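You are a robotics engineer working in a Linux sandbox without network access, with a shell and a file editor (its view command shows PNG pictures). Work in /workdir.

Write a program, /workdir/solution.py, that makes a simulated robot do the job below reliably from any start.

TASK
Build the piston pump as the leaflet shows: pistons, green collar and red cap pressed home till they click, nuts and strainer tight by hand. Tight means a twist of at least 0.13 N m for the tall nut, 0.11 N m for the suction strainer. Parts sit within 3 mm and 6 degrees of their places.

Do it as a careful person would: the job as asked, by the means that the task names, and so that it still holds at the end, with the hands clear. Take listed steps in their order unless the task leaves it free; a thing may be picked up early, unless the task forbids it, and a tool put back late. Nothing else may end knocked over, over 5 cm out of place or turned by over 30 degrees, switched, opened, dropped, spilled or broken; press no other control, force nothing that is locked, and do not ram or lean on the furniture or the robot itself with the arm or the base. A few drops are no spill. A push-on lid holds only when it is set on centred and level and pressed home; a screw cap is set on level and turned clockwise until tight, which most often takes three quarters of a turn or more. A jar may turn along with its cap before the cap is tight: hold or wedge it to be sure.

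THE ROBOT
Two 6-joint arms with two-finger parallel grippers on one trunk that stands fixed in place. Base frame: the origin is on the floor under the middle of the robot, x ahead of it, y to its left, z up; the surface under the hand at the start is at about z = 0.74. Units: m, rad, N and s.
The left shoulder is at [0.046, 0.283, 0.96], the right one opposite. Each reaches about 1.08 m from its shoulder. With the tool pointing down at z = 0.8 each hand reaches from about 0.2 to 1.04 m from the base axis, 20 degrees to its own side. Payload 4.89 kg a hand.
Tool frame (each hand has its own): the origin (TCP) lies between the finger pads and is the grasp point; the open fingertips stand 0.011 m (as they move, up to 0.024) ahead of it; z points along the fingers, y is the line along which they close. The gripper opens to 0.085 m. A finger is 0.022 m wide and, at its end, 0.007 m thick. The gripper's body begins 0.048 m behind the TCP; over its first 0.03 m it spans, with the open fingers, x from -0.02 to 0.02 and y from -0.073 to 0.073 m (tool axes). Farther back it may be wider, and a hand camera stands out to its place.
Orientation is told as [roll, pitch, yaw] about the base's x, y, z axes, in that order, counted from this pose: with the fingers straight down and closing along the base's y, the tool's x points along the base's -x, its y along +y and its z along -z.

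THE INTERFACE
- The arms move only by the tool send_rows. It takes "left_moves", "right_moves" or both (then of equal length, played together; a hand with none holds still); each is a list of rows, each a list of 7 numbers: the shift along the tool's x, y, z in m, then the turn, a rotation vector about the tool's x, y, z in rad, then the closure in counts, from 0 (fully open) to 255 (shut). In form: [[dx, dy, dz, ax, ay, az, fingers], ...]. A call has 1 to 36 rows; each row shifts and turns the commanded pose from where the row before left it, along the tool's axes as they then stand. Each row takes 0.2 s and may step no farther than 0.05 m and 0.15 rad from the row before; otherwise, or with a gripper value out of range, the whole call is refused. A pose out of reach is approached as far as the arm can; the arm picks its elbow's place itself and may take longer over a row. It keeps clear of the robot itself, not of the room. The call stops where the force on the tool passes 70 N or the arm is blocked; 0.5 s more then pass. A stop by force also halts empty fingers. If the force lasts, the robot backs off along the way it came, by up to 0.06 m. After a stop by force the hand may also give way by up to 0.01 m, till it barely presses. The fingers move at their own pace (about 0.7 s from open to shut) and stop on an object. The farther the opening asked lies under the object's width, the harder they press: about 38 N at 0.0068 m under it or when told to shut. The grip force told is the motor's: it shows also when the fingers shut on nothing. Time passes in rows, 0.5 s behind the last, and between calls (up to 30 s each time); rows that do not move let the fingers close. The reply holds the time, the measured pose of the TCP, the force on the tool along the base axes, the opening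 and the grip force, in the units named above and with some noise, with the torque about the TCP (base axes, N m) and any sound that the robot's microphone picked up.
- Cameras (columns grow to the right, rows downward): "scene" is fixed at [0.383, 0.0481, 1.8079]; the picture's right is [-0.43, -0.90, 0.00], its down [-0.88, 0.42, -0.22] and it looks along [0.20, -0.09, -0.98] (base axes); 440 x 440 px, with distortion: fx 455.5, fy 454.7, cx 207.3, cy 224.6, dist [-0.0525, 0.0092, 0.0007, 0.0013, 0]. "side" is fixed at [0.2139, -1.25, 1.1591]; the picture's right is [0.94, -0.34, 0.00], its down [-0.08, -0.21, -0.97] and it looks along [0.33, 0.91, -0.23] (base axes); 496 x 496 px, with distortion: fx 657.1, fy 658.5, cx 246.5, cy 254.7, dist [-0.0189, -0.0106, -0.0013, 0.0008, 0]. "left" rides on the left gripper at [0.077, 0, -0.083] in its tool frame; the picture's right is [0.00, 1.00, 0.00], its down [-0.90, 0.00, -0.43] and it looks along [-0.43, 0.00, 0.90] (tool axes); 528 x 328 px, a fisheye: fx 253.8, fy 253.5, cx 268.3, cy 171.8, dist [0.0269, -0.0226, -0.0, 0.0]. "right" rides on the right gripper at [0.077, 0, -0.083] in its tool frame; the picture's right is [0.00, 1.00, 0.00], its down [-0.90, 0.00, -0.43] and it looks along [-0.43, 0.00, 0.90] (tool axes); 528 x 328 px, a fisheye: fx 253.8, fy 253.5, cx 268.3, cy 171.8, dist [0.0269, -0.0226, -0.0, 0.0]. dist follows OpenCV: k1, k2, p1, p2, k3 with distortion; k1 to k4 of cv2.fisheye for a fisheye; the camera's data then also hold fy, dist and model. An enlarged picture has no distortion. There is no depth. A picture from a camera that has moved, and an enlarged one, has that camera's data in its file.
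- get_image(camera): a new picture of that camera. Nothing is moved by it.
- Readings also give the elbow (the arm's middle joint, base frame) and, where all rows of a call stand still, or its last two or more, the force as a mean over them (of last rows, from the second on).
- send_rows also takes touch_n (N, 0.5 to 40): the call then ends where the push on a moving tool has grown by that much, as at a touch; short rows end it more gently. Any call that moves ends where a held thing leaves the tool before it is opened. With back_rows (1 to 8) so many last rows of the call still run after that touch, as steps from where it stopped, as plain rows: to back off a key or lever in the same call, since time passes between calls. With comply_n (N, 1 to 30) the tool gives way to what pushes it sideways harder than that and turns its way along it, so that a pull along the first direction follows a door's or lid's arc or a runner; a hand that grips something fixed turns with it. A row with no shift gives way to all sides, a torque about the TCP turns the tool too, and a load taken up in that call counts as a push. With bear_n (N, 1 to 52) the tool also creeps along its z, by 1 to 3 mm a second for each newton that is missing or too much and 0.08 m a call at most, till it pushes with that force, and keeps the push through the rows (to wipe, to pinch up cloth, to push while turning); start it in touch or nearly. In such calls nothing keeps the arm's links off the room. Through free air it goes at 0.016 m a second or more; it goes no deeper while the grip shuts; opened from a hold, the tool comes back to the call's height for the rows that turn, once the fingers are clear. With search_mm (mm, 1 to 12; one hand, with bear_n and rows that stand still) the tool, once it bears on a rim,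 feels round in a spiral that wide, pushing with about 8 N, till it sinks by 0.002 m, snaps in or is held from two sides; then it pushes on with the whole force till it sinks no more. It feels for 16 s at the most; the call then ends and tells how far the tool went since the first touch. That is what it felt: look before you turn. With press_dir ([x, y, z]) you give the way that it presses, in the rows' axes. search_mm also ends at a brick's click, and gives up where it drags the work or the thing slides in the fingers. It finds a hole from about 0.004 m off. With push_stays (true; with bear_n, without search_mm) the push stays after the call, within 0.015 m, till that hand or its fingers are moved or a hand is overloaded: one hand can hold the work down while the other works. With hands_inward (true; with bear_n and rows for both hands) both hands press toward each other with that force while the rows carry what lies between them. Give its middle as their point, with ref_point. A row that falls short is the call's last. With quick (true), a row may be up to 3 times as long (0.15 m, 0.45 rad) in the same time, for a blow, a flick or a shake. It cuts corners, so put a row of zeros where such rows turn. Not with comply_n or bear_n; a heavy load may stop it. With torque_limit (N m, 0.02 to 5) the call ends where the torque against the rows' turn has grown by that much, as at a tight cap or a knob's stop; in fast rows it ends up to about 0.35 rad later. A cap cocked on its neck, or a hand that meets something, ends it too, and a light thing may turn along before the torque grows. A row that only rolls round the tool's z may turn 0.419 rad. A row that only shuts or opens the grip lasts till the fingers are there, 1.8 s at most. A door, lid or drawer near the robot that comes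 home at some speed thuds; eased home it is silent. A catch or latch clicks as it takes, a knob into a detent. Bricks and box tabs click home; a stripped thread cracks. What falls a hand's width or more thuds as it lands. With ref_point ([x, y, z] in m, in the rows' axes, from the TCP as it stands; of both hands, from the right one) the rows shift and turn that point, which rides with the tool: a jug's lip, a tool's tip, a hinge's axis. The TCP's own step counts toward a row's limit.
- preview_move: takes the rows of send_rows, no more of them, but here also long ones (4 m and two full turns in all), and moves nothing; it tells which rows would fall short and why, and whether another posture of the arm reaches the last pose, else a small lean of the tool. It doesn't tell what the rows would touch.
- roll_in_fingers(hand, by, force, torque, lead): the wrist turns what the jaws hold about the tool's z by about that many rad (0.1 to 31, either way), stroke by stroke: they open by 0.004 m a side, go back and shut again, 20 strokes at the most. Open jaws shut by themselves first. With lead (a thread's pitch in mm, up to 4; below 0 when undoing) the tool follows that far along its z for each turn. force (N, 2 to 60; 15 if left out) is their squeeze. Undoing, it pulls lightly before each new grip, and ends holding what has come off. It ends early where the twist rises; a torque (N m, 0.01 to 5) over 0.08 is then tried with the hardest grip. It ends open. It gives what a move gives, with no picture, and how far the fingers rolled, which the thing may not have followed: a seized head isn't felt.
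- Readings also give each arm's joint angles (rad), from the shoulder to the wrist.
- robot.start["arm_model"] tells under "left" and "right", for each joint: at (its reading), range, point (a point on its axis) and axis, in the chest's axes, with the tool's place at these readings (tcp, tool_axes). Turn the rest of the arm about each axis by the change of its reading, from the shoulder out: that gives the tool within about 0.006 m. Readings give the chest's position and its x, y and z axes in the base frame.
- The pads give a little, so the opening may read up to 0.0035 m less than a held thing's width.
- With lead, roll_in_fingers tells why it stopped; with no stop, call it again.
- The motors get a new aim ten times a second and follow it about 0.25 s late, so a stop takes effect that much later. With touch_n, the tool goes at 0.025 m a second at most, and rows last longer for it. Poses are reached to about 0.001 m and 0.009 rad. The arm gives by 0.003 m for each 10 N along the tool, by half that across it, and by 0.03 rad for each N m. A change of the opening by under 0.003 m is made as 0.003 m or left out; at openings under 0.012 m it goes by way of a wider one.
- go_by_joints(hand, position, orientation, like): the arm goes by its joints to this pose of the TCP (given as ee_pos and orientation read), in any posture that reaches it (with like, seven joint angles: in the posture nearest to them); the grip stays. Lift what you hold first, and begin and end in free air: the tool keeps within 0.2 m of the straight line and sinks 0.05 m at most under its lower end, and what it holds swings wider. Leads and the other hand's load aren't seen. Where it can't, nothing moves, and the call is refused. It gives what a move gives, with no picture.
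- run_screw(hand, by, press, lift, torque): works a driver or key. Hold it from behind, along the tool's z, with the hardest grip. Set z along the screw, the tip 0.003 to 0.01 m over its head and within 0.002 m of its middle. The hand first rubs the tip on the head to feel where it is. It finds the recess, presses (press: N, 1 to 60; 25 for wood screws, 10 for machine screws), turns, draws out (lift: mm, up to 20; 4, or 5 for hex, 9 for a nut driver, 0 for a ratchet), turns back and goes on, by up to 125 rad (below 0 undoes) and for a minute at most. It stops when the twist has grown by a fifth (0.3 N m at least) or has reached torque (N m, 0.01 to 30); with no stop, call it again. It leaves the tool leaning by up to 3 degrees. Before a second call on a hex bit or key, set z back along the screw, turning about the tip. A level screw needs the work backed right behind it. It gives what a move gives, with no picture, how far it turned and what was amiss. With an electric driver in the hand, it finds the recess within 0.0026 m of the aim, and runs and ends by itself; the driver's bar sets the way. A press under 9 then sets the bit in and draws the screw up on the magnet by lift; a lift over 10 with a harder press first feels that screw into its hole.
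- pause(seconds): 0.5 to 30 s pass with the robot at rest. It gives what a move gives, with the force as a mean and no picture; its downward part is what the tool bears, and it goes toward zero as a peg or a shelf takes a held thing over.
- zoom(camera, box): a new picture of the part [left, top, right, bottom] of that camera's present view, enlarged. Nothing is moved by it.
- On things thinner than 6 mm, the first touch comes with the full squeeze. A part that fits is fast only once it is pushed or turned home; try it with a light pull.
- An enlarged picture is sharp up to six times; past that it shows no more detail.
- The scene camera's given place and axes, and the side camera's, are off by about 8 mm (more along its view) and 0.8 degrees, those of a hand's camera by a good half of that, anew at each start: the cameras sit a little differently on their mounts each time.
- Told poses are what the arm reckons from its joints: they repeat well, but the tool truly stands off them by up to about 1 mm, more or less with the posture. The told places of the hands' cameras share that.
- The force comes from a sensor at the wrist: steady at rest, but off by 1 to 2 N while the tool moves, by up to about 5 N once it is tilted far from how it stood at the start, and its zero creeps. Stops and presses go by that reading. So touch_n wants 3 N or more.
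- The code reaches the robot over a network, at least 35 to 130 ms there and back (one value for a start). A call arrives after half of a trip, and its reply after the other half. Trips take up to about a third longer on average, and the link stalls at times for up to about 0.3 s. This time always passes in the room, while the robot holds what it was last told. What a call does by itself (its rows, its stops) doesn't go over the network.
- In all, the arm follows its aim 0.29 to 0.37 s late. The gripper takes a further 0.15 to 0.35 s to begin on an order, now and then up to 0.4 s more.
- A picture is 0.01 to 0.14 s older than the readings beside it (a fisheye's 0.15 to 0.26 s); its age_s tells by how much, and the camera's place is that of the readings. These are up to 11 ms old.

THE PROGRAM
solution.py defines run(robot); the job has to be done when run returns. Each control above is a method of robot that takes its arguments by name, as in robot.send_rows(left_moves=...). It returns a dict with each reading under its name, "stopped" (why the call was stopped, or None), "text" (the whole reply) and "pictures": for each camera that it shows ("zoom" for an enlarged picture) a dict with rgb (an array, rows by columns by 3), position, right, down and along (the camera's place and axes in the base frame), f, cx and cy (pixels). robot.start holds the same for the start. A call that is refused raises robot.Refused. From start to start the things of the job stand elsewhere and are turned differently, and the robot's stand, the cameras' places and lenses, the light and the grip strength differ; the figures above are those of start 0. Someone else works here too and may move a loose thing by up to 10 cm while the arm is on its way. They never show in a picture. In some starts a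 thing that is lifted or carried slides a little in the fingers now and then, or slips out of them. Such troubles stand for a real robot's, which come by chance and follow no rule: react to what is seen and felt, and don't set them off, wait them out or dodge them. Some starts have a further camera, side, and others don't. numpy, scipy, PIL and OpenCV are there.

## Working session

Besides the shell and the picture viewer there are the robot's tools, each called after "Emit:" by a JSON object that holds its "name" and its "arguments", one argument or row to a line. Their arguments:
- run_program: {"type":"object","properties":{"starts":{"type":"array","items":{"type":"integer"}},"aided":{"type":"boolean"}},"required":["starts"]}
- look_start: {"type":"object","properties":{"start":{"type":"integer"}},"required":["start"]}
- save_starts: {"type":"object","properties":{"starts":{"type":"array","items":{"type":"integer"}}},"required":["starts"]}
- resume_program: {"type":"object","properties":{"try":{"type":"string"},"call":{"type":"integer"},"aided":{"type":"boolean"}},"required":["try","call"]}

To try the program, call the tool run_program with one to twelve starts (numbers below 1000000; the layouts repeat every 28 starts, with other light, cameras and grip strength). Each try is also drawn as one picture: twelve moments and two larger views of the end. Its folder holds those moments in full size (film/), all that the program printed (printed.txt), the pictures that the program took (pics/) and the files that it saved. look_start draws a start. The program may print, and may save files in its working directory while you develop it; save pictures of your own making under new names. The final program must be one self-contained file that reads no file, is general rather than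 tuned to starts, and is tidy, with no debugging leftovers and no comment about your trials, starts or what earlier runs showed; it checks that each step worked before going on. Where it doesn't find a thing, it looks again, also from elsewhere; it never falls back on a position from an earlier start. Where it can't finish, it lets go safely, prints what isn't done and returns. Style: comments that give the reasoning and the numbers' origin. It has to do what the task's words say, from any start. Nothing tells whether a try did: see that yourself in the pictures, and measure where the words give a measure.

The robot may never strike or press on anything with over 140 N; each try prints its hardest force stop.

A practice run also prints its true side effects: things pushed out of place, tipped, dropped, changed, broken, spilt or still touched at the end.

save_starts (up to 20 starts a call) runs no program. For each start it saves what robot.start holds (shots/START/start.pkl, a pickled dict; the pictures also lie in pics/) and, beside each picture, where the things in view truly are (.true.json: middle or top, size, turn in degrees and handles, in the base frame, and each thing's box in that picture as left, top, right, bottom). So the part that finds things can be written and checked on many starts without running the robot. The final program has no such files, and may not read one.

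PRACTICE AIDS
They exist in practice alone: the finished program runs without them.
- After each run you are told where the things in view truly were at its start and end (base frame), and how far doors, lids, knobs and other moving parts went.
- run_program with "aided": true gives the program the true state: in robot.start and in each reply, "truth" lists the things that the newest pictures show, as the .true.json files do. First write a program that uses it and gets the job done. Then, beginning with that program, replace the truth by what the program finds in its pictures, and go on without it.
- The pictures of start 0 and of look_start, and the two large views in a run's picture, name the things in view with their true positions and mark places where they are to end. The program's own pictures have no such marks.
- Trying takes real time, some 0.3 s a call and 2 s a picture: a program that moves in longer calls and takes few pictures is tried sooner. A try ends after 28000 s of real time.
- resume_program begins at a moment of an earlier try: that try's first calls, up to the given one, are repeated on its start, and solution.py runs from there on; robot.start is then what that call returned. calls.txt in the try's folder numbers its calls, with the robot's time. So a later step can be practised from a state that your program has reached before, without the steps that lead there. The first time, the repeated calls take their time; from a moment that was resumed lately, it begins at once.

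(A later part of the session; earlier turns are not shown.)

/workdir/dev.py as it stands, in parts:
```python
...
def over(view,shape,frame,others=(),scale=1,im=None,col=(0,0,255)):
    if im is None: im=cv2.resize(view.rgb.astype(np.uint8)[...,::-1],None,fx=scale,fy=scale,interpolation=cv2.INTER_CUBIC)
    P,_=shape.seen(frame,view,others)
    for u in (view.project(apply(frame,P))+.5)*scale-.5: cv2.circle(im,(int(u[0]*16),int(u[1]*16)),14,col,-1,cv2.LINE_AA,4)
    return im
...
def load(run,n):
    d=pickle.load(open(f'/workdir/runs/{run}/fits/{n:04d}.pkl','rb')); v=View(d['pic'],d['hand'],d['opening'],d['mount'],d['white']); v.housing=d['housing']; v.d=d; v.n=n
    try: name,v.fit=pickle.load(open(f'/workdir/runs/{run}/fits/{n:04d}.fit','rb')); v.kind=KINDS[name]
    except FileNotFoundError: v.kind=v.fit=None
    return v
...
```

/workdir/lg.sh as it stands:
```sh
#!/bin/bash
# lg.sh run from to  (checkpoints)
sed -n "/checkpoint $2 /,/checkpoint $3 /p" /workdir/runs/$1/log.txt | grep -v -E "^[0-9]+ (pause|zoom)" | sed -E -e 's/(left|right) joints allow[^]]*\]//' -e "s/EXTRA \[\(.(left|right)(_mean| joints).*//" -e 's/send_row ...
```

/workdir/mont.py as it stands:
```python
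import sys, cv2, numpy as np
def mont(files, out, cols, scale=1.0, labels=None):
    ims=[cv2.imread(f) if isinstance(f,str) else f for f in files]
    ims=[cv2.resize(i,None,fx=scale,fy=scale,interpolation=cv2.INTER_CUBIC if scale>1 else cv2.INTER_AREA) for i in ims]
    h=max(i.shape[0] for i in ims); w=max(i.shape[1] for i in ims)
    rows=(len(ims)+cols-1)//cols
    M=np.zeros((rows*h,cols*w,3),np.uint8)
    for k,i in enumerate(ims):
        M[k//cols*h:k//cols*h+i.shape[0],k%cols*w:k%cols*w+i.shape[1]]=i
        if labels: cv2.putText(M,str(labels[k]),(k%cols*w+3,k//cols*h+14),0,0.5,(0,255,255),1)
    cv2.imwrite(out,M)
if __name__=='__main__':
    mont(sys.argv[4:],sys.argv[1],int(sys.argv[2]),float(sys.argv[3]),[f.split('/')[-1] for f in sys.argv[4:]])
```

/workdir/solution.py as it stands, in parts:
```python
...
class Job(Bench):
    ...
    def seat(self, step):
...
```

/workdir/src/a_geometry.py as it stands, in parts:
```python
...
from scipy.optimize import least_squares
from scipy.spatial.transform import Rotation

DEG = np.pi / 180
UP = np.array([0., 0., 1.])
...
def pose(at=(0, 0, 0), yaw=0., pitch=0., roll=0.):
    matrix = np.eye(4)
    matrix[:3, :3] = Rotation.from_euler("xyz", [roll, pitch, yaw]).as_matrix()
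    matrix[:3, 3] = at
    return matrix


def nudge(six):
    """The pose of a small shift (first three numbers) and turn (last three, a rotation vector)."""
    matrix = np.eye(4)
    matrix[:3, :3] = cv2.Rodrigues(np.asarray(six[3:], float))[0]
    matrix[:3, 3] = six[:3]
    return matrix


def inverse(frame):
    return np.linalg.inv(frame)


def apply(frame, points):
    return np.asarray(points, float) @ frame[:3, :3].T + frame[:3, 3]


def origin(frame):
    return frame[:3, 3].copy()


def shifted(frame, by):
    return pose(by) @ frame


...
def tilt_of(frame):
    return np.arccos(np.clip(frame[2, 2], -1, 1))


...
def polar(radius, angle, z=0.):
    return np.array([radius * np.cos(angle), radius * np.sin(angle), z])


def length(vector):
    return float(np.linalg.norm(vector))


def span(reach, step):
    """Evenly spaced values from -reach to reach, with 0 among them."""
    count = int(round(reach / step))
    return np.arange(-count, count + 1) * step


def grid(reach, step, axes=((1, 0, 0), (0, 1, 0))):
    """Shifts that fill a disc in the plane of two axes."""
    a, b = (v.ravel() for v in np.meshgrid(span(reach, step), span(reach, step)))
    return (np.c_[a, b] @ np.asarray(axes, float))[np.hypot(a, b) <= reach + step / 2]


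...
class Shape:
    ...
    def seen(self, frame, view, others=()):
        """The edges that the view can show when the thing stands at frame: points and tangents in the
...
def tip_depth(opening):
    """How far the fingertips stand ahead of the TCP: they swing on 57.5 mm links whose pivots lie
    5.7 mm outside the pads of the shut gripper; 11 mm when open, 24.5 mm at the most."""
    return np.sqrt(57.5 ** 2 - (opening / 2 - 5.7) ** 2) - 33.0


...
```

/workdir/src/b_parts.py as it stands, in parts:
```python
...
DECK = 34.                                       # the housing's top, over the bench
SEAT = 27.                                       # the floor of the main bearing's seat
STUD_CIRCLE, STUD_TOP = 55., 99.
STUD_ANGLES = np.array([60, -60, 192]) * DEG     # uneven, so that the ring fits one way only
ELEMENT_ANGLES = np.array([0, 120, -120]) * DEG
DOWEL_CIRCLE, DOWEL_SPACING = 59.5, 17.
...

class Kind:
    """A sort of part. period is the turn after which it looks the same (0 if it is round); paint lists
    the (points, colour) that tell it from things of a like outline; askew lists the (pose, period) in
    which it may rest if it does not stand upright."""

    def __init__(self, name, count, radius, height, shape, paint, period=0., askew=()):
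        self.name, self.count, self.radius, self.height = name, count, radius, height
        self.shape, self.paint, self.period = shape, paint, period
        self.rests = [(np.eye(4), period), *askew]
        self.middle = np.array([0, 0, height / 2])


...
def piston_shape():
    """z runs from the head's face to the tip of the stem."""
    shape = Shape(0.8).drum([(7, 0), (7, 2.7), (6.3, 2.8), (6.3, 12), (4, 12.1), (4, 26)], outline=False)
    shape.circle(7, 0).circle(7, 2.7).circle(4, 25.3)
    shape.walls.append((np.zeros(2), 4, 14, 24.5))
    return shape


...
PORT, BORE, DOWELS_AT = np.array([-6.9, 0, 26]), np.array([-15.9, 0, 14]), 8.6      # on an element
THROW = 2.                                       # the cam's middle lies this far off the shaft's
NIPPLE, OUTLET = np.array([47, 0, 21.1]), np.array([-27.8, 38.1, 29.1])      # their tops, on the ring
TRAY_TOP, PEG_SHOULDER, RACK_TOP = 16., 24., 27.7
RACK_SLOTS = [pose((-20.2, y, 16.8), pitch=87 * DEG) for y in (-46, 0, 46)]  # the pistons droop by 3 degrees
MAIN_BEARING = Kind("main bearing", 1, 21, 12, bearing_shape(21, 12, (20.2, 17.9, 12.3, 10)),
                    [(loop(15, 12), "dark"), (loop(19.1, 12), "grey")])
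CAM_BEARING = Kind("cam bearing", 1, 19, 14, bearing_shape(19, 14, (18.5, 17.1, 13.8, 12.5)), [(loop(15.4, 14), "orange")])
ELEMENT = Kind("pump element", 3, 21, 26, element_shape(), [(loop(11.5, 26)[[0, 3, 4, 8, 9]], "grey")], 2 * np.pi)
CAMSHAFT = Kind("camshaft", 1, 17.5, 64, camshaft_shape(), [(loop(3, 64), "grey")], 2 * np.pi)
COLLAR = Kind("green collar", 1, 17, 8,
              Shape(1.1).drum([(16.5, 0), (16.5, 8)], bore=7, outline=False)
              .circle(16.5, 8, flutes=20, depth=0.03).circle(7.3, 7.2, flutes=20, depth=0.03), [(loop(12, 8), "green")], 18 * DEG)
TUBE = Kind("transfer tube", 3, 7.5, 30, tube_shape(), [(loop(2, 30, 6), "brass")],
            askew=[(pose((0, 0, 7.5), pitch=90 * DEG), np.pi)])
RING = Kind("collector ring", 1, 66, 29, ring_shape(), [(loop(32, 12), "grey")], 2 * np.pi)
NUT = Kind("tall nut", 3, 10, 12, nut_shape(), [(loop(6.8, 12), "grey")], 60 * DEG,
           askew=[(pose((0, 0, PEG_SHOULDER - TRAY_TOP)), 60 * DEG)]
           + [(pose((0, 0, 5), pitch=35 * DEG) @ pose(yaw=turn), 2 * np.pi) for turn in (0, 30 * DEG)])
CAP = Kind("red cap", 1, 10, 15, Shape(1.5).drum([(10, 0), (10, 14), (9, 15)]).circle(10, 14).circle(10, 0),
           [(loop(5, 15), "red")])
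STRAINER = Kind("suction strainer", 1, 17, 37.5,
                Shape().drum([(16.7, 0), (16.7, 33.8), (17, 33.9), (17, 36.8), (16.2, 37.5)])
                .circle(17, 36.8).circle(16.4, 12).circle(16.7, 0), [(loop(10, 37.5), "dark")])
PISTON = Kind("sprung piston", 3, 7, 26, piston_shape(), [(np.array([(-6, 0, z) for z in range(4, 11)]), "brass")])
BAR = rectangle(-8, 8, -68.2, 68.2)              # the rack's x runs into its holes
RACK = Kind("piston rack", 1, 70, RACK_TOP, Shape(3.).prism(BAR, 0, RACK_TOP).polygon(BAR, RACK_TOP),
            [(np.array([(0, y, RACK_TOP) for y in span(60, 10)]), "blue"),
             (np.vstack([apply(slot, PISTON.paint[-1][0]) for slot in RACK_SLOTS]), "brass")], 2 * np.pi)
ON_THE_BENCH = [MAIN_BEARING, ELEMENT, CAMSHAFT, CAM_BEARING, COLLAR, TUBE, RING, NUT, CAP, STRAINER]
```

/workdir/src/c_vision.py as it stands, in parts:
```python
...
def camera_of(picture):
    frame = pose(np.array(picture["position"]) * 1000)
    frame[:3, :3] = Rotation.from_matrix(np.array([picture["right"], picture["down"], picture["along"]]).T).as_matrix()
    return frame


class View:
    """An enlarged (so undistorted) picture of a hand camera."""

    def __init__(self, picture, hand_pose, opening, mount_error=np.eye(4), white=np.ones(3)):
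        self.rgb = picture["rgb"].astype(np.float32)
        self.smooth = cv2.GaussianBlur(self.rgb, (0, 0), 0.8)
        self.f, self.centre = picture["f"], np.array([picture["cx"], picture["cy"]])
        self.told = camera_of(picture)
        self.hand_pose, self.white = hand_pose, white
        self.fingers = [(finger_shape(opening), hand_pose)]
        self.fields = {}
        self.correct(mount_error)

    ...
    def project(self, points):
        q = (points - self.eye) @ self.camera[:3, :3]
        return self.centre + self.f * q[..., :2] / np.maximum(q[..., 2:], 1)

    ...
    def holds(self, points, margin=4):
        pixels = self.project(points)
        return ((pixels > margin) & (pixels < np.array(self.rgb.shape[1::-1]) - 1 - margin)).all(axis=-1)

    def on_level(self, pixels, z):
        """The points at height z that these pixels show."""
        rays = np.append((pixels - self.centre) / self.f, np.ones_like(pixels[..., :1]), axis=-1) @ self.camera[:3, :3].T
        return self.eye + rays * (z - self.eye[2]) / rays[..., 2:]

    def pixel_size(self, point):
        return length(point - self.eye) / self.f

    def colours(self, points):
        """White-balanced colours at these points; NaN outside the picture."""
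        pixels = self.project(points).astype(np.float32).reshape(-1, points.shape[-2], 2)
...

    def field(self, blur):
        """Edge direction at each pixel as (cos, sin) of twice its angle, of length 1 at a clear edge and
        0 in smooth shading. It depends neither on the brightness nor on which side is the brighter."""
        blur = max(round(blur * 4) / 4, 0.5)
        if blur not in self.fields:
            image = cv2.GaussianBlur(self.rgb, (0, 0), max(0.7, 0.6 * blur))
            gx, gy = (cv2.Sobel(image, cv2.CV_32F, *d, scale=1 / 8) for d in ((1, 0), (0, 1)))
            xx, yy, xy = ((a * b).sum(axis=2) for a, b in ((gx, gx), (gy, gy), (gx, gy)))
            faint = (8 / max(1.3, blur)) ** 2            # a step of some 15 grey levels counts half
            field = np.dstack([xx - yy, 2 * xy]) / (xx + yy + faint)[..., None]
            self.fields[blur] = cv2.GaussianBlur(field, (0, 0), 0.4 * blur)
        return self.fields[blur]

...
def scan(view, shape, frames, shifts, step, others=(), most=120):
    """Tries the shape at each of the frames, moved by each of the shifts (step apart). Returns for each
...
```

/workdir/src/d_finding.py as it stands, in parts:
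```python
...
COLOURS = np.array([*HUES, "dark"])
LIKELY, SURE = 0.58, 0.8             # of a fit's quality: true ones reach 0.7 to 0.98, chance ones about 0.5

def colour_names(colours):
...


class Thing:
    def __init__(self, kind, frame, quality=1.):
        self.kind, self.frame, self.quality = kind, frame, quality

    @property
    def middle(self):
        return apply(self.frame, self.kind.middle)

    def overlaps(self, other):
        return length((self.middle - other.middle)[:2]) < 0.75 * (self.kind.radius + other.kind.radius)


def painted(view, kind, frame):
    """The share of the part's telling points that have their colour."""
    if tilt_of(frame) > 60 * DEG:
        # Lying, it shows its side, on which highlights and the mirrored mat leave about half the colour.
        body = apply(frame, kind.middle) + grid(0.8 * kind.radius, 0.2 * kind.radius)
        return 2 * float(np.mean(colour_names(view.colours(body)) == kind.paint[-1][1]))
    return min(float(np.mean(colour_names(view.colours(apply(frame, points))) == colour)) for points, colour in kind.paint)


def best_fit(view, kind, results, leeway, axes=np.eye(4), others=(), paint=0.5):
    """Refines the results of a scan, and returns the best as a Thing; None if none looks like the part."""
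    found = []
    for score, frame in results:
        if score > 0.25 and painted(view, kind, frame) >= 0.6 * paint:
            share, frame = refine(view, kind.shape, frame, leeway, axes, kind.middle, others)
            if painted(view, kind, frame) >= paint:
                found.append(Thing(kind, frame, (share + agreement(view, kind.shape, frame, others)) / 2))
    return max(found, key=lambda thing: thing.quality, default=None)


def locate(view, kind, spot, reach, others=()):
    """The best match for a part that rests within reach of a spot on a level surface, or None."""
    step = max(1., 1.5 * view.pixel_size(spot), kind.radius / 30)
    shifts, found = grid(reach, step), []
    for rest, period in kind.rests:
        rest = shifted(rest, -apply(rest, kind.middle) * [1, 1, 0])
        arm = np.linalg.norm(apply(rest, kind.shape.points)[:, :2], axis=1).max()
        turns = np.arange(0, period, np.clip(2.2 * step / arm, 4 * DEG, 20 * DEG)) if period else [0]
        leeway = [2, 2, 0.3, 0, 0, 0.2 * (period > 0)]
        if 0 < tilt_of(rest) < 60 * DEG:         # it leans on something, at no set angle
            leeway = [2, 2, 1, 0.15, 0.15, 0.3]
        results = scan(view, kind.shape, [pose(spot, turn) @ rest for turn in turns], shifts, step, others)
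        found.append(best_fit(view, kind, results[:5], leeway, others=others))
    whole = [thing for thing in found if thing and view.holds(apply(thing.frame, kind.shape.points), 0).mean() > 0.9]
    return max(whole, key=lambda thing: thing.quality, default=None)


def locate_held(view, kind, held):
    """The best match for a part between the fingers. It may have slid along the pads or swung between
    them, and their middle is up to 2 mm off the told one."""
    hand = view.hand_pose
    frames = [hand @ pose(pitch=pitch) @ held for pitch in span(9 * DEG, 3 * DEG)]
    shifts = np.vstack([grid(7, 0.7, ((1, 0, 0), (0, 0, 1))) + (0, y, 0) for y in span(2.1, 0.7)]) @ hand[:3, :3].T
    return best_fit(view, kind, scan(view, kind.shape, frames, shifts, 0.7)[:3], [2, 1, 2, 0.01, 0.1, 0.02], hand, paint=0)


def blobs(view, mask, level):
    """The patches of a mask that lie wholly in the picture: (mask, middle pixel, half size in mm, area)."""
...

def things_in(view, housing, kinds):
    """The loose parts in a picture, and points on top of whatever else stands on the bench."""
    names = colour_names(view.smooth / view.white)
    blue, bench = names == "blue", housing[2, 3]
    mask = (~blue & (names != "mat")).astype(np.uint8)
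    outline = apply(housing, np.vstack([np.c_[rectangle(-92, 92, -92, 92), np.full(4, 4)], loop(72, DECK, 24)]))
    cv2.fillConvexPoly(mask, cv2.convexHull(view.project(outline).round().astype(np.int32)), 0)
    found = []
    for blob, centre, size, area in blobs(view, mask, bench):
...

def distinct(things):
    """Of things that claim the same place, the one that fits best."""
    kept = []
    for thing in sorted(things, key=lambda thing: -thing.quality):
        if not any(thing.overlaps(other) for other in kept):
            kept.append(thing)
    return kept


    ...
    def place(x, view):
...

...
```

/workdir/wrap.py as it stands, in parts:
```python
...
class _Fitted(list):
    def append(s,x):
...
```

View /workdir/v/a.png

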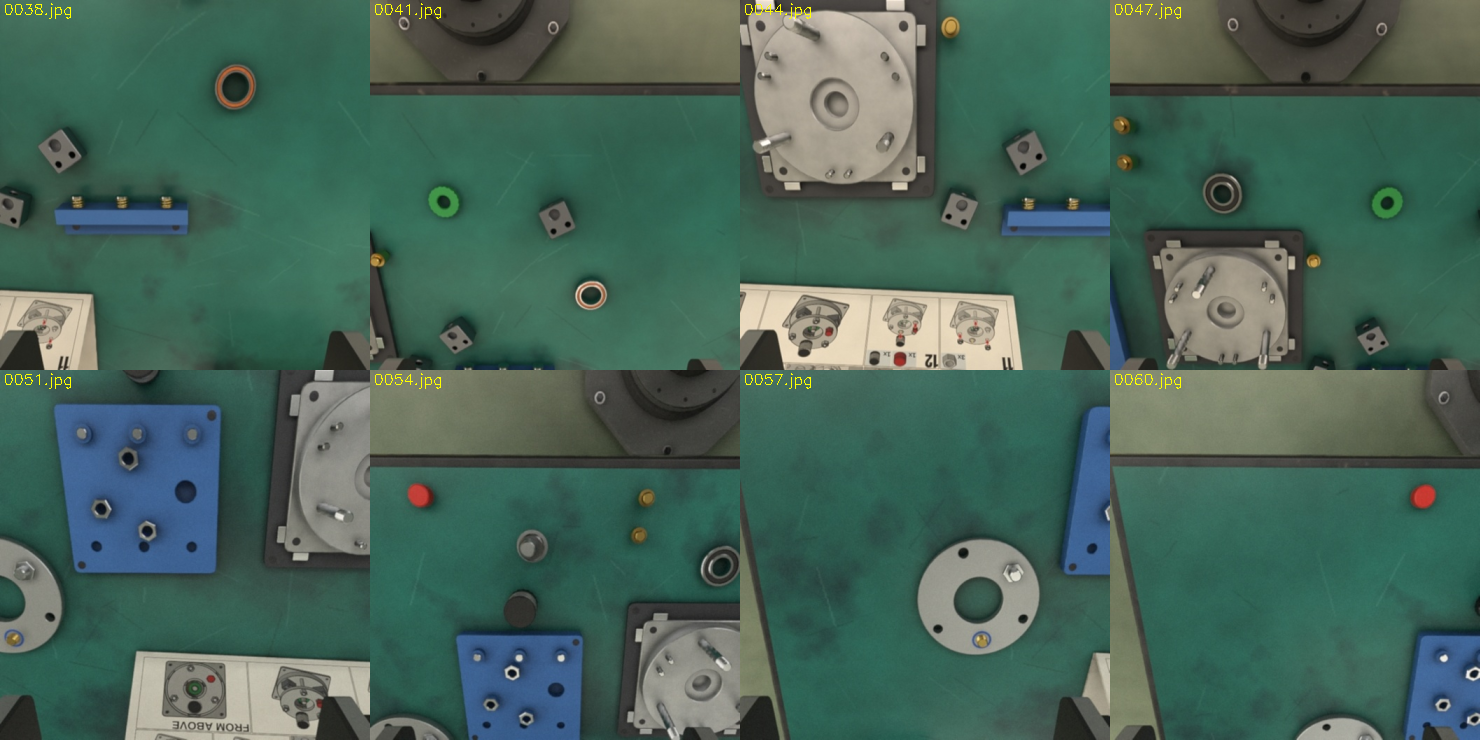

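```bash
cd /workdir && rm -rf bak/src_b && cp -r src bak/src_b && cp wrap.py bak/wrap_b.py && python3 - <<'E'
import re
def sub(path, old, new, count=1):
    s=open(path).read(); assert old in s, (path, old[:60]); open(path,'w').write(s.replace(old,new,count))
# ---- geometry
sub('src/a_geometry.py','from scipy.spatial.transform','from scipy.spatial import cKDTree\nfrom scipy.spatial.transform')
# ---- parts
sub('src/b_parts.py','''class Kind:
    """A sort of part. period is the turn after which it looks the same (0 if it is round); paint lists
    the (points, colour) that tell it from things of a like outline; askew lists the (pose, period) in
    which it may rest if it does not stand upright."""

    def __init__(self, name, count, radius, height, shape, paint, period=0., askew=()):
        self.name, self.count, self.radius, self.height = name, count, radius, height
        self.shape, self.paint, self.period = shape, paint, period
        self.rests = [(np.eye(4), period), *askew]
        self.middle = np.array([0, 0, height / 2])
''','''def flank(radius, z0, z1):
    """Points within the outline of a part that lies on its side."""
    return np.array([(0, y, z) for y in span(0.6 * radius, 0.3 * radius) for z in np.linspace(z0, z1, 8)])


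def lying(height, dip=0., period=2 * np.pi):
    """The rest of a part on its side, x down: its foot's middle so high, its top lower by so many degrees."""
    return pose((0, 0, height), pitch=(90 + dip) * DEG), period


class Kind:
    """A sort of part. period is the turn after which it looks the same (0 if it is round). paint and side
    are the (points, colour) that tell it from things of a like outline, standing and lying. rests lists the
    (pose, period) in which it may be found; from the first it is ready to be fitted."""

    def __init__(self, name, count, radius, height, shape, paint, period=0., side=None, rests=()):
        self.name, self.count, self.radius, self.height = name, count, radius, height
        self.shape, self.paint, self.period, self.side = shape, paint, period, side
        self.rests = [(np.eye(4), period)] * bool(paint) + list(rests)
        self.middle = np.array([0, 0, height / 2])
        self.colours = {colour for _, colour in paint[:1] + [side] * bool(side)}
''')
sub('src/b_parts.py','''            askew=[(pose((0, 0, 7.5), pitch=90 * DEG), np.pi)])''','''            side=(flank(7.5, 9, 21), "brass"), rests=[lying(7.5, period=np.pi)])''')
sub('src/b_parts.py','askew=[(pose((0, 0, PEG_SHOULDER','rests=[(pose((0, 0, PEG_SHOULDER')
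sub('src/b_parts.py','''piston_shape(), [(np.array([(-6, 0, z) for z in range(4, 11)]), "brass")])''','''piston_shape(), [], side=(flank(6.3, 4, 11), "brass"), rests=[lying(7, 6)])''')
sub('src/b_parts.py','''            [(np.array([(0, y, RACK_TOP) for y in span(60, 10)]), "blue"),
             (np.vstack([apply(slot, PISTON.paint[-1][0]) for slot in RACK_SLOTS]), "brass")], 2 * np.pi)
ON_THE_BENCH = [MAIN_BEARING, ELEMENT, CAMSHAFT, CAM_BEARING, COLLAR, TUBE, RING, NUT, CAP, STRAINER]''','''            [(np.array([(0, y, RACK_TOP) for y in span(60, 10)]), "blue")], np.pi)
KINDS = [MAIN_BEARING, ELEMENT, RACK, PISTON, CAMSHAFT, CAM_BEARING, COLLAR, TUBE, RING, NUT, CAP, STRAINER]''')
# ---- finding
sub('src/d_finding.py','''LIKELY, SURE = 0.58, 0.8             # of a fit's quality: true ones reach 0.7 to 0.98, chance ones about 0.5''',
'''# Of a fit's quality: true ones reach 0.7 to 0.98, chance ones about 0.5; a faint one is worth a closer look.
FAINT, LIKELY, SURE = 0.35, 0.58, 0.8''')
s=open('src/d_finding.py').read()
a=s.index('class Thing:'); b=s.index('def best_fit')
s=s[:a]+'''class Thing:
    """A part that has been seen. It rests on a surface so high over the bench; rack is what holds it, if any."""

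    def __init__(self, kind, frame, quality=1., level=0., rack=None):
        self.kind, self.frame, self.quality, self.level, self.rack = kind, frame, quality, level, rack

    @property
    def middle(self):
        return apply(self.frame, self.kind.middle)

    @property
    def askew(self):
        return abs(tilt_of(self.frame) - tilt_of(self.kind.rests[0][0])) > 15 * DEG

    def overlaps(self, other):
        for rack, part in ((self, other), (other, self)):
            if rack.kind is RACK and part.kind is not RACK:
                x, y, _ = apply(inverse(rack.frame), part.middle)
                return -22 < x < 10 and abs(y) < 70
        return length((self.middle - other.middle)[:2]) < 0.75 * (self.kind.radius + other.kind.radius)


def painted(view, kind, frame):
    """The share of the part's telling points that have their colour."""
    def share(points, colour):
        return float(np.mean(colour_names(view.colours(apply(frame, points))) == colour))
    if tilt_of(frame) > 60 * DEG:                # on its side, highlights and the mirrored mat take about half
        return 2 * share(*kind.side)
    return min(share(*patch) for patch in kind.paint)


'''+s[b:]
a=s.index('def locate('); b=s.index('def locate_held')
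s=s[:a]+'''def locate(view, kind, near, level, reach, others=()):
    """The best match for a part that rests within reach of a point, on a surface so high; or None."""
    spot = np.r_[near[:2], view.housing[2, 3] + level]
    step = max(1., 1.5 * view.pixel_size(spot), kind.radius / 30)
    shifts, found = grid(reach, step), []
    for rest, period in kind.rests:
        rest = shifted(rest, -apply(rest, kind.middle) * [1, 1, 0])
        arm = np.linalg.norm(apply(rest, kind.shape.points)[:, :2], axis=1).max()
        turns = np.arange(-period / 2, period / 2, np.clip(2.2 * step / arm, 4 * DEG, 20 * DEG)) if period else [0]
        leeway = [2, 2, 0.3, 0, 0, 0.2 * (period > 0)]
        if 0 < tilt_of(rest) < 60 * DEG:         # it leans on something, at no set angle
            leeway = [2, 2, 1, 0.15, 0.15, 0.3]
        results = scan(view, kind.shape, [pose(spot, turn) @ rest for turn in turns], shifts, step, others)
        found.append(best_fit(view, kind, results[:5], leeway, others=others))
    whole = [Thing(kind, thing.frame, thing.quality, level) for thing in found
             if thing and view.holds(apply(thing.frame, kind.shape.points), 0).mean() > 0.9]
    return max(whole, key=lambda thing: thing.quality, default=None)


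'''+s[b:]
a=s.index('def things_in('); b=s.index('def distinct')
s=s[:a]+'''def things_in(view, kinds, pump):
    """The matches for these kinds of parts in a picture, apart from the pump, given by points on it."""
    names, bench = view.names(), view.housing[2, 3]
    blue = names == "blue"
    mask = (~blue & (names != "mat")).astype(np.uint8)
    cv2.fillConvexPoly(mask, cv2.convexHull(view.project(pump).round().astype(np.int32)), 0)
    found = []
    for blob, centre, size, area in blobs(view, mask, bench):
        around = cv2.dilate(blob.astype(np.uint8), np.ones((9, 9))).astype(bool) & ~blob
        level = TRAY_TOP * (blue[around].mean() > 0.6)
        for kind in sorted([kind for kind in kinds if kind is not RACK], key=lambda kind: abs(size - kind.radius)):
            amount = area * np.isin(names[blob], list(kind.colours)).mean()
            if 0.6 * kind.radius < size < 110 and amount > 0.4 * kind.radius ** 2:
                spot = view.on_level(centre, bench + level + 0.6 * kind.height)
                found.append(locate(view, kind, spot, level, max(size - kind.radius, 0) + 7))
                if found[-1] and found[-1].quality > SURE and size < 1.4 * kind.radius:
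                    break                        # this part is all there is to the patch
    if RACK in kinds:
        for _, centre, size, area in blobs(view, blue, bench):
            if 50 < size < 100 and area < 12000:                  # the tray covers twice that
                found.append(locate(view, RACK, view.on_level(centre, bench + 15), 0, 20))
    return [thing for thing in found if thing]


def patch_points(view, mask, width, level):
    """Points at this level, 3 mm or so apart, that lie in a mask with width mm of it on all sides."""
    size = 2 * int(width / view.pixel_size(view.on_level(np.array(mask.shape[::-1]) / 2, view.housing[2, 3]))) + 1
    mask = cv2.medianBlur(mask.astype(np.uint8), 7)               # scratches and specks don't count
    rows, columns = np.nonzero(cv2.erode(mask, np.ones((size, size)), borderValue=0)[::4, ::4])
    return view.on_level(4. * np.c_[columns, rows], view.housing[2, 3] + level)


'''+s[b:]
open('src/d_finding.py','w').write(s)
# ---- vision
sub('src/c_vision.py','''    def __init__(self, picture, hand_pose, opening, mount_error=np.eye(4), white=np.ones(3)):''','''    def __init__(self, picture, hand_pose, opening, mount_error, white, housing):''')
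sub('src/c_vision.py','''self.hand_pose, self.white = hand_pose, white''','''self.hand_pose, self.white, self.housing = hand_pose, white, housing''')
sub('src/c_vision.py','''    def field(self, blur):''','''    def names(self):
        return colour_names(self.smooth / self.white)

    def field(self, blur):''')
E
cat > src/e_hand.py <<'E'

# ------------------------------------------------------------------------------------ the hands
# A hand's axes: origin at the TCP, z up the fingers, y along their closing, the camera behind (at -x).

class Trouble(Exception):
    """A step did not work; it may on another attempt."""


class Hand:
    FLIP = np.array([-1, 1, -1])                 # from the hand's axes to the tool's
    CAMERA = (-77, 0, 83)
    # The arm, from robot.start["arm_model"]: upper arm and forearm together, then the wrist's offsets.
    ARM, ASIDE, OUTWARD, WRIST = 817., 134., 100., 242.
    WOUND = 160 * DEG                            # the last joint has 175 degrees each way

    def __init__(self, robot, side):
        self.robot, self.side, self.sign = robot, side, 1 if side == "left" else -1
        self.offset, self.sounds = np.zeros(3), ""
        # The told places of TCP and camera disagree by a fixed shift of about 1 mm. Everything is found
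        # with the camera, so the TCP's readings are brought into line with it.
        picture = self.read(robot.start)["pictures"][side]
        self.offset = origin(camera_of(picture)) - apply(self.pose, self.CAMERA)
        self.read(robot.start)
        self.aim, self.closure = self.pose, 0    # what the robot was last told; its rows count from there
        self.arrivals = 0                        # how many free moves have confirmed that aim
        self.clear = self.pose                   # where the last free move ended: a place to back out to
        self.load = None                         # the Grip, while it holds a part
        chest = np.array(robot.start["chest position"])
        self.base = (chest + robot.start["arm_model"][side]["point"][0]) * 1000
        self.lens = inverse(self.pose) @ camera_of(picture)
        self.fisheye = picture["f"], np.array([picture["cx"], picture["cy"]]), np.array(picture["rgb"].shape[1::-1])
        # The calibration: the camera's true place, the colour of grey, the housing as this arm reckons.
        self.mount_error, self.white, self.housing = np.eye(4), np.ones(3), None

    def read(self, reply):
        roll, pitch, yaw = reply[self.side + "_orientation"]
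        self.pose = pose(np.array(reply[self.side + "_ee_pos"]) * 1000 + self.offset, yaw, pitch, roll)
        self.opening = reply[self.side + "_grip_width"] * 1000
        self.torque = reply[self.side + "_wrist_torque"][2]       # against a clockwise turn
        self.sounds += reply.get("heard") or ""
        return reply

    # ---- what the arm can do

    def posture(self, frame):
        """The reach that the arm has to spare at this pose, and the angle of its last joint."""
        wrist = apply(frame, UP * self.WRIST) - self.base
        aside = np.arcsin(min(self.ASIDE / length(wrist[:2]), 1))
        ahead = polar(1, np.arctan2(wrist[1], wrist[0]) + self.sign * aside)
        outward = np.cross(np.cross(UP, ahead), frame[:3, 2])
        end = wrist - self.OUTWARD * outward / length(outward)
        return self.ARM - np.hypot(end @ ahead, end[2]), np.arctan2(-outward @ frame[:3, 1], outward @ frame[:3, 0])

    def spare_reach(self, frame):
        return self.posture(frame)[0]

    def twist(self, frame):
        return self.posture(frame)[1]

    def within_reach(self, frame, spare=15):
        """The pose, drawn towards the arm's base as far as need be."""
        inward = (self.base - origin(frame)) * [1, 1, 0]
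        for _ in range(200):
            if self.spare_reach(frame) >= spare:
                break
            frame = shifted(frame, inward * 5 / length(inward))
        return frame

    # ---- rows

    def row(self, move=np.eye(4)):
        turn = Rotation.from_matrix(move[:3, :3]).as_rotvec()
        return [*map(float, np.r_[self.FLIP * origin(move) / 1000, self.FLIP * turn]), self.closure]

    def rows_to(self, goal, step, eased=False):
        """Rows from the aim to the goal, turning the way round that the wrist allows."""
        start, end = (np.r_[origin(frame), Rotation.from_matrix(frame[:3, :3]).as_euler("xyz")[::-1]]
                      for frame in (self.aim, goal))
        change = end - start
        change[3] += 2 * np.pi * round((self.twist(goal) - self.twist(self.aim) - change[3]) / (2 * np.pi))
        count = max(length(change[:3]) / step, np.abs(change[3:]).sum() / 0.145, 0.5)
        shares = np.linspace(0, 1, int(np.ceil(count * (1.5 if eased else 1))) + 1)
        if eased:                                # starts and ends gently, at 1.5 times the mean speed midway
            shares = shares ** 2 * (3 - 2 * shares)
        frames = [pose(now[:3], *now[3:]) for now in start + shares[:, None] * change]
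        self.aim = goal
        return [self.row(inverse(a) @ b) for a, b in zip(frames, frames[1:])]

    def spin_rows(self, angle, pace=0.41):
        """Rows that only roll round the fingers, by at most pace each."""
        count = int(np.ceil(abs(angle) / pace))
        self.aim = self.aim @ pose(yaw=angle)
        return [self.row(pose(yaw=angle / max(count, 1)))] * count

    def finger_rows(self, opening):
        closure = int(np.clip(round((85 - opening) / 0.3333), 0, 255))       # 255 counts span the 85 mm
        changed, self.closure = closure != self.closure, closure
        return [self.row()] * changed

    def send(self, rows, **options):
        """Plays the rows; returns why they were stopped, or None."""
        for first in range(0, len(rows), 36):
            reply = self.read(self.robot.send_rows(**{self.side + "_moves": rows[first:first + 36]}, **options))
            if reply["stopped"]:
                self.aim, self.arrivals = self.pose, 0
            # The pads give by up to 3.5 mm; a nut may be caught across its corners.
            if self.load and ("left the tool" in (reply["stopped"] or "") or not -4.5 < self.opening - self.load.width < 3.2):
                self.aim, self.arrivals = self.pose, 0
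                raise Trouble(f"the {self.load.kind.name} is not in the fingers as it should be")
            if reply["stopped"]:
                return reply["stopped"]
        return None

    # ---- moves

    def move(self, *goals):
        """Through free air."""
        stopped = self.send([row for goal in goals for row in self.rows_to(goal, 45, eased=True)])
        miss = inverse(self.aim) @ self.pose
        if stopped or length(origin(miss)) > 10:
            self.aim, self.arrivals = self.pose, 0
            raise Trouble(f"the {self.side} arm did not get where it was sent: {stopped or 'out of reach'}")
        # After a contact the robot's aim is not known exactly. The arm arrives within 1 mm of it, by
        # chance on either side, so the mean of the arrivals since then tells it.
        self.arrivals = min(self.arrivals + 1, 5)
        self.aim = self.aim @ nudge(np.r_[origin(miss), Rotation.from_matrix(miss[:3, :3]).as_rotvec()] / self.arrivals)
        self.clear = goals[-1]

    def settle(self, goal):
        """Moves there, and asks once more if it stays off by more than the joints' steps explain."""
        for _ in range(3):
            self.move(goal)
            if length(origin(self.pose) - origin(goal)) < 0.9:
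                return
            self.arrivals = min(self.arrivals, 1)

    def feel(self, goal, touch=5., step=1.5):
        """Goes slowly till the goal or a touch; returns how far it stayed short."""
        way = origin(goal) - origin(self.aim)
        self.send(self.rows_to(goal, step), touch_n=touch)
        return float((origin(goal) - origin(self.pose)) @ way / max(length(way), 1e-6))

    def grope(self, way):
        """Feels round in a spiral for the hole beside which the held part has come down."""
        along = self.FLIP * (self.aim[:3, :3].T @ way)
        self.send([self.row()] * 8, bear_n=9, search_mm=3.5, press_dir=[float(v) for v in along])

    def turn(self, angle, pace, **options):
        """Turns clockwise round the fingers; returns how far it got."""
        before = self.twist(self.pose)
        self.send(self.spin_rows(-angle, pace), **options)
        return before - self.twist(self.pose)

    def unscrew(self):
        """Ends holding what has come off."""
        self.read(self.robot.roll_in_fingers(hand=self.side, by=-31, lead=-1.5, force=30))
        self.aim, self.arrivals, self.closure = self.pose, 0, 255

    def open_to(self, opening):
        self.send(self.finger_rows(opening))

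    def let_go(self):
        """Opens just enough to free the load, and draws the fingers back along themselves."""
        grip, self.load = self.load, None
        self.open_to(grip.width + 7)
        self.move(self.aim @ pose(UP * grip.rise()))

    # ---- the camera

    def view(self, box):
        self.read(self.robot.pause(seconds=0.5))                  # a picture is up to 0.26 s old
        picture = self.robot.zoom(camera=self.side, box=[int(round(v)) for v in box])["pictures"]["zoom"]
        return View(picture, self.pose, self.opening, self.mount_error, self.white, self.housing)

    def look(self, point, size):
        """An enlarged picture that spans size mm about the point."""
        f, centre, pixels = self.fisheye
        x, y, z = apply(inverse(self.pose @ self.lens @ self.mount_error), point)
        middle = centre + f * np.arctan2(np.hypot(x, y), z) * np.array([x, y]) / max(np.hypot(x, y), 1e-6)
        half = np.clip(f * np.arctan(size / 2 / length([x, y, z])), 44, 150)       # 44: six times enlarged
        middle = np.clip(middle, half, pixels - half)
        return self.view([*(middle - half), *(middle + half)])

    def facing(self, point, distance, yaw, slant=25.5 * DEG):
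        """The pose in which the camera looks at the point, so much off the vertical."""
        frame = pose(yaw=yaw, pitch=25.5 * DEG - slant)
        return self.within_reach(shifted(frame, point - apply(frame @ self.lens, UP * distance)))
E
cat > src/f_plan.py <<'E'

# ------------------------------------------------------------------------------------- the plan

class Grip:
    """A hold on a part: across this width, the hand at this pose in the part's axes."""

    def __init__(self, kind, width, frame):
        self.kind, self.width, self.frame = kind, width, frame

    def rise(self):
        """How far the hand has to draw back for the fingertips to clear the part by 6 mm."""
        return apply(inverse(self.frame), self.kind.shape.points)[:, 2].max() + tip_depth(self.width) + 6


def grips(kind, width, tips):
    """Holds across this width, with the fingertips at each of these poses on the part."""
    return [Grip(kind, width, frame @ pose(UP * tip_depth(width))) for frame in tips]


def all_round(low, count=24):
    return [pose(UP * low, k * 2 * np.pi / count) for k in range(count)]


# The holds in which a part can go to its place: as low on it as the fingers have room there.
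GRIPS = [
    *grips(MAIN_BEARING, 42, all_round(5)),
    # Across its width the fingers keep 6 mm outward of its middle, to pass the stud at 192 degrees.
    *grips(ELEMENT, 30, [pose((6, 0, 12), turn) for turn in (0, np.pi)]),
    *grips(ELEMENT, 31.8, [pose((0, 0, 12), turn) for turn in (90 * DEG, -90 * DEG)]),
    # By head and spring, the pads 3 mm short of the spring's end. The hand leans back to pass the studs,
    # and may lean aside to pass a tall neighbour.
    *grips(PISTON, 14, [pose(pitch=-90 * DEG) @ pose(roll=roll) @ pose((-2, 0, -5), 0, -14 * DEG) for roll in span(12 * DEG, 12 * DEG)]),
    *grips(CAMSHAFT, 14, all_round(46)),
    *grips(CAM_BEARING, 38, all_round(8)),
    *grips(COLLAR, 33, all_round(2.8)),
    *grips(TUBE, 15, all_round(11)),
    # The ring is too wide for the hand: one finger goes into its hole, midway between two stud holes.
    *grips(RING, 41.3, [pose(polar(45.3, angle, 2.5), angle + side * 90 * DEG)
                        for angle in (np.array([[0], [126], [246]]) + span(20, 20)).ravel() * DEG for side in (-1, 1)]),
    *grips(NUT, 17, all_round(4, 6)),
    *grips(CAP, 20, all_round(4)),
    *grips(STRAINER, 33.4, all_round(21)),
]
# Where a part that is not upright is taken, to be stood up: its width there, and how far from its foot.
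WAISTS = {TUBE: (15, 15), NUT: (17, 6), CAMSHAFT: (14, 52), CAP: (20, 9), STRAINER: (33.4, 20)}
LEAN_BACK, LEAN_OVER = 28 * DEG, 62 * DEG        # the camera, and the wrist, then just keep off the bench


def grips_on(thing, bench):
    """The ways to hold a part as it rests."""
    kind, axis = thing.kind, thing.frame[:3, 2]
    if not thing.askew:
        return [grip for grip in GRIPS if grip.kind is kind]
    # With its top towards the camera, the hand can stand it up by leaning over. With upright fingers it can
    # at least be laid down elsewhere.
    width, waist = WAISTS[kind]
    middle, heading, tips = apply(thing.frame, UP * waist), np.arctan2(axis[1], axis[0]), []
    for turn, lean in ((np.pi, np.clip(tilt_of(thing.frame) - LEAN_OVER, 0, LEAN_BACK)), (np.pi, 0), (0, 0)):
        depth = (middle[2] - bench - thing.level - 1.5 - 11 * np.sin(lean)) / np.cos(lean)      # 1.5 mm to spare
        tips.append(inverse(thing.frame) @ pose(middle, heading + turn, -lean) @ pose(-UP * min(depth, 6)))
    return grips(kind, width, tips)


class Step:
    """A part and its place on the housing, and how it gets there.
    entry: it first meets its guide so far before that place.
    yaw: the hand's there, for a part that may sit turned any way.
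    drop: it is let go so far before its place, where the fingers have no room to go on.
    force: the fingertips then push it home with this, opened by straddle and bearing top over its foot.
    click: whether that makes a sound.
    torque: it is screwed on instead, to this twist; run is the turn that leaves it just short of its seat."""

    def __init__(self, kind, place, entry, yaw=None, drop=0., force=10., straddle=0., top=None, click=False, torque=0., run=0.):
        self.kind, self.place, self.entry, self.yaw, self.drop = kind, place, entry, yaw, drop
        self.force, self.straddle, self.top, self.click = force, straddle, top or kind.height, click
        self.torque, self.run = torque, run
        self.way = place[:3, 2] * (1 if kind is PISTON else -1)


def leaflet():
    elements = [pose(yaw=angle) @ pose((DOWEL_CIRCLE - DOWELS_AT, 0, DECK)) for angle in ELEMENT_ANGLES]
    shaft = pose((0, 0, SEAT + 12 - 22), -90 * DEG)               # its flange rests on the main bearing
    ring = pose((0, 0, DECK + 26 + 14))                           # it rests on the tubes' shoulders
    # The twists are those asked for, with room for the 0.04 N m by which the wrist's sensor may be off.
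    return [Step(MAIN_BEARING, pose((0, 0, SEAT)), DECK - SEAT, 0, drop=3.7, straddle=22),
            *[Step(ELEMENT, element, 16) for element in elements],
            *[Step(PISTON, element @ pose(BORE - [12, 0, 0], pitch=90 * DEG), 14, force=25, click=True) for element in elements],
            Step(CAMSHAFT, shaft, 22),
            Step(CAM_BEARING, shaft @ pose((THROW, 0, 24)), 14, 0, drop=8.5, straddle=27),
            Step(COLLAR, shaft @ pose((0, 0, 38)), 26, 0, drop=2, force=30, straddle=18, click=True),
            *[Step(TUBE, element @ pose(PORT - 8 * UP), 8, 0, force=20) for element in elements],
            Step(RING, ring, STUD_TOP - ring[2, 3], force=30, straddle=62, top=12),
            *[Step(NUT, ring @ pose(polar(STUD_CIRCLE, angle, 12)), 13, torque=0.2, run=37.5) for angle in STUD_ANGLES],
            Step(CAP, ring @ pose((*OUTLET[:2], 18.5)), 10.6, 0, force=25, click=True),
            Step(STRAINER, ring @ pose((*NIPPLE[:2], 12)), 9, torque=0.17, run=15)]
E
W=330 ./lg.sh 018_start3 18 19 | sed -E -e 's/err\[[^]]*\]//' -e 's/EXTRA.*//' | tail -14
```

```text
 fit@509 suction strainer scan 0.72 q 0.63 in housing [47.5 0.1 103. -0.1 0.1 0.2] in hand [-0.4 -0. -45. 0. 0.3 -0.]
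510 right=1 c=255 | t1148 at[47.8 -0. 143.7 -0.1 -0.1 0.2]  F[0.1 0.6 0.4] Tq[-0.11 0. -0.02] w33.2 f33.6 
511 right=1 c=255 | t1149 at[47.8 -0. 143.9 -0.1 -0.1 0.2]  F[0.1 0.9 0.7] Tq[-0.14 0. -0.02] w33.2 f34.0 
512 right=1 c=255 | t1150 at[47.5 -0.8 142.7 -0.1 -0.6 -0.]  F[0.5 0.5 0.8] Tq[-0.09 0.07 -0.01] w33.2 f32.7 
513 right=8 touch_n=7 c=255 | t1152 at[47.1 0.7 138.3 -0.1 -0.5 -0.]  F[-0.2 0.6 2.6] Tq[-0.09 0.08 0.01] w33.2 f33.6 || stopped in row 7: TOUCH 
514 roll_in_fingers hand=right by=31 torque=0.17 lead=1.5 | t1212 at[49.2 2.6 135.4 -129.5 -0. 0.2]  F[-0.6 0.1 0.6] Tq[-0.04 -0.09 0.01] w48.7 f0.1 || fingers rolled: 14.835 / strokes: 6 
515 roll_in_fingers hand=right by=31 torque=0.17 lead=1.5 | t1252 at[49.1 2.3 135.2 -47.2 -0.2 0.2]  F[0.3 -0.3 0.8] Tq[0.03 0.05 0.02] w49.6 f0.2 || fingers rolled: 5.288 / strokes: 4 / stopped: the twist at the wrist rose to the torque asked for 
516 right=1 c=134 | t1254 at[49.1 2.3 135.2 -47.2 -0.2 0.2]  F[0.4 -0.1 0.8] Tq[0. 0.07 0.01] w40.3 f0.0 
517 right=1 c=134 | t1254 at[49. 2.3 156.4 -47.2 -0.2 0.3]  F[-0.1 0.1 0.7] Tq[-0.04 0. -0.01] w40.3 f0.0 
518 right=9 c=134 | t1257 at[-26.2 0.5 167.7 -0.4 -0.2 -0.2]  F[0. 0.9 1.5] Tq[-0.12 0.02 0.] w40.3 f0.1 
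519 right=1 c=0 | t1259 at[-25.8 0.6 167.8 -0.4 -0.2 -0.2]  F[0.3 0.9 1.1] Tq[-0.14 0.06 0.01] w85.3 f0.1 
 housing moved [0.27 0. -0.09]
 fit@523 suction strainer scan 0.57 q 0.32 in housing [47. 1. 88.1 0. 0. 0.] in hand [72.9 1. -79.9 0.3 0.2 0.2]
==== checkpoint 19 call 523 real 1293s
```

```bash
cd /workdir && grep -E "roll_in" runs/018_start3/log.txt | sed -E -e 's/EXTRA.*//' -e 's/err\[[^]]*\]//' | cut -c1-420; python3 mont.py v/a.png 3 0.8 runs/018_start3/fits/0{509,521,523}.jpg; ls runs/018_start3/fits | tail -12
```

```text
414 roll_in_fingers hand=right by=31 torque=0.2 lead=1.5 | t775 at[  28.5   48.   120.6 -130.2   -0.9   -1.3]  F[ 0.3 -0.4  0.3] Tq[0.05 0.07 0.  ] w26.0 f0.0 || fingers rolled: 17.977 / strokes: 7 
415 roll_in_fingers hand=right by=31 torque=0.2 lead=1.5 | t838 at[  28.5   48.1  117.1 -129.9   -1.    -1.5]  F[-0.9  0.   0.5] Tq[-0.02 -0.14  0.  ] w26.0 f0.2 || fingers rolled: 15.708 / strokes: 6 
416 roll_in_fingers hand=right by=31 torque=0.2 lead=1.5 | t897 at[ 28.1  47.8 114.1  -9.3   1.2  -0.3]  F[-0.3  1.2  1.2] Tq[-0.19 -0.04  0.01] w26.5 f0.0 || fingers rolled: 11.118 / strokes: 6 / stopped: the twist at the wrist rose to the torque asked for 
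439 roll_in_fingers hand=right by=31 torque=0.2 lead=1.5 | t987 at[  28.1  -47.9  121.3 -106.4   -1.2   -2. ]  F[-0.6 -0.1  0.8] Tq[ 0.   -0.11  0.  ] w26.5 f0.0 || fingers rolled: 11.065 / strokes: 8 / stopped: the twist at the wrist rose to the torque asked for 
462 roll_in_fingers hand=right by=31 torque=0.2 lead=1.5 | t1080 at[-53.7 -11.7 123.1 -18.3   1.    0.6]  F[-0.5  0.6  1.4] Tq[-0.1  -0.07  0.  ] w26.5 f0.1 || fingers rolled: 9.547 / strokes: 7 / stopped: the twist at the wrist rose to the torque asked for 
514 roll_in_fingers hand=right by=31 torque=0.17 lead=1.5 | t1212 at[  49.2    2.6  135.4 -129.5   -0.     0.2]  F[-0.6  0.1  0.6] Tq[-0.04 -0.09  0.01] w48.7 f0.1 || fingers rolled: 14.835 / strokes: 6 
515 roll_in_fingers hand=right by=31 torque=0.17 lead=1.5 | t1252 at[ 49.1   2.3 135.2 -47.2  -0.2   0.2]  F[ 0.3 -0.3  0.8] Tq[0.03 0.05 0.02] w49.6 f0.2 || fingers rolled: 5.288 / strokes: 4 / stopped: the twist at the wrist rose to the torque asked for 
0500.pkl
0504.fit
0504.jpg
0504.pkl
0509.fit
0509.jpg
0509.pkl
0521.jpg
0521.pkl
0523.fit
0523.jpg
0523.pkl
```

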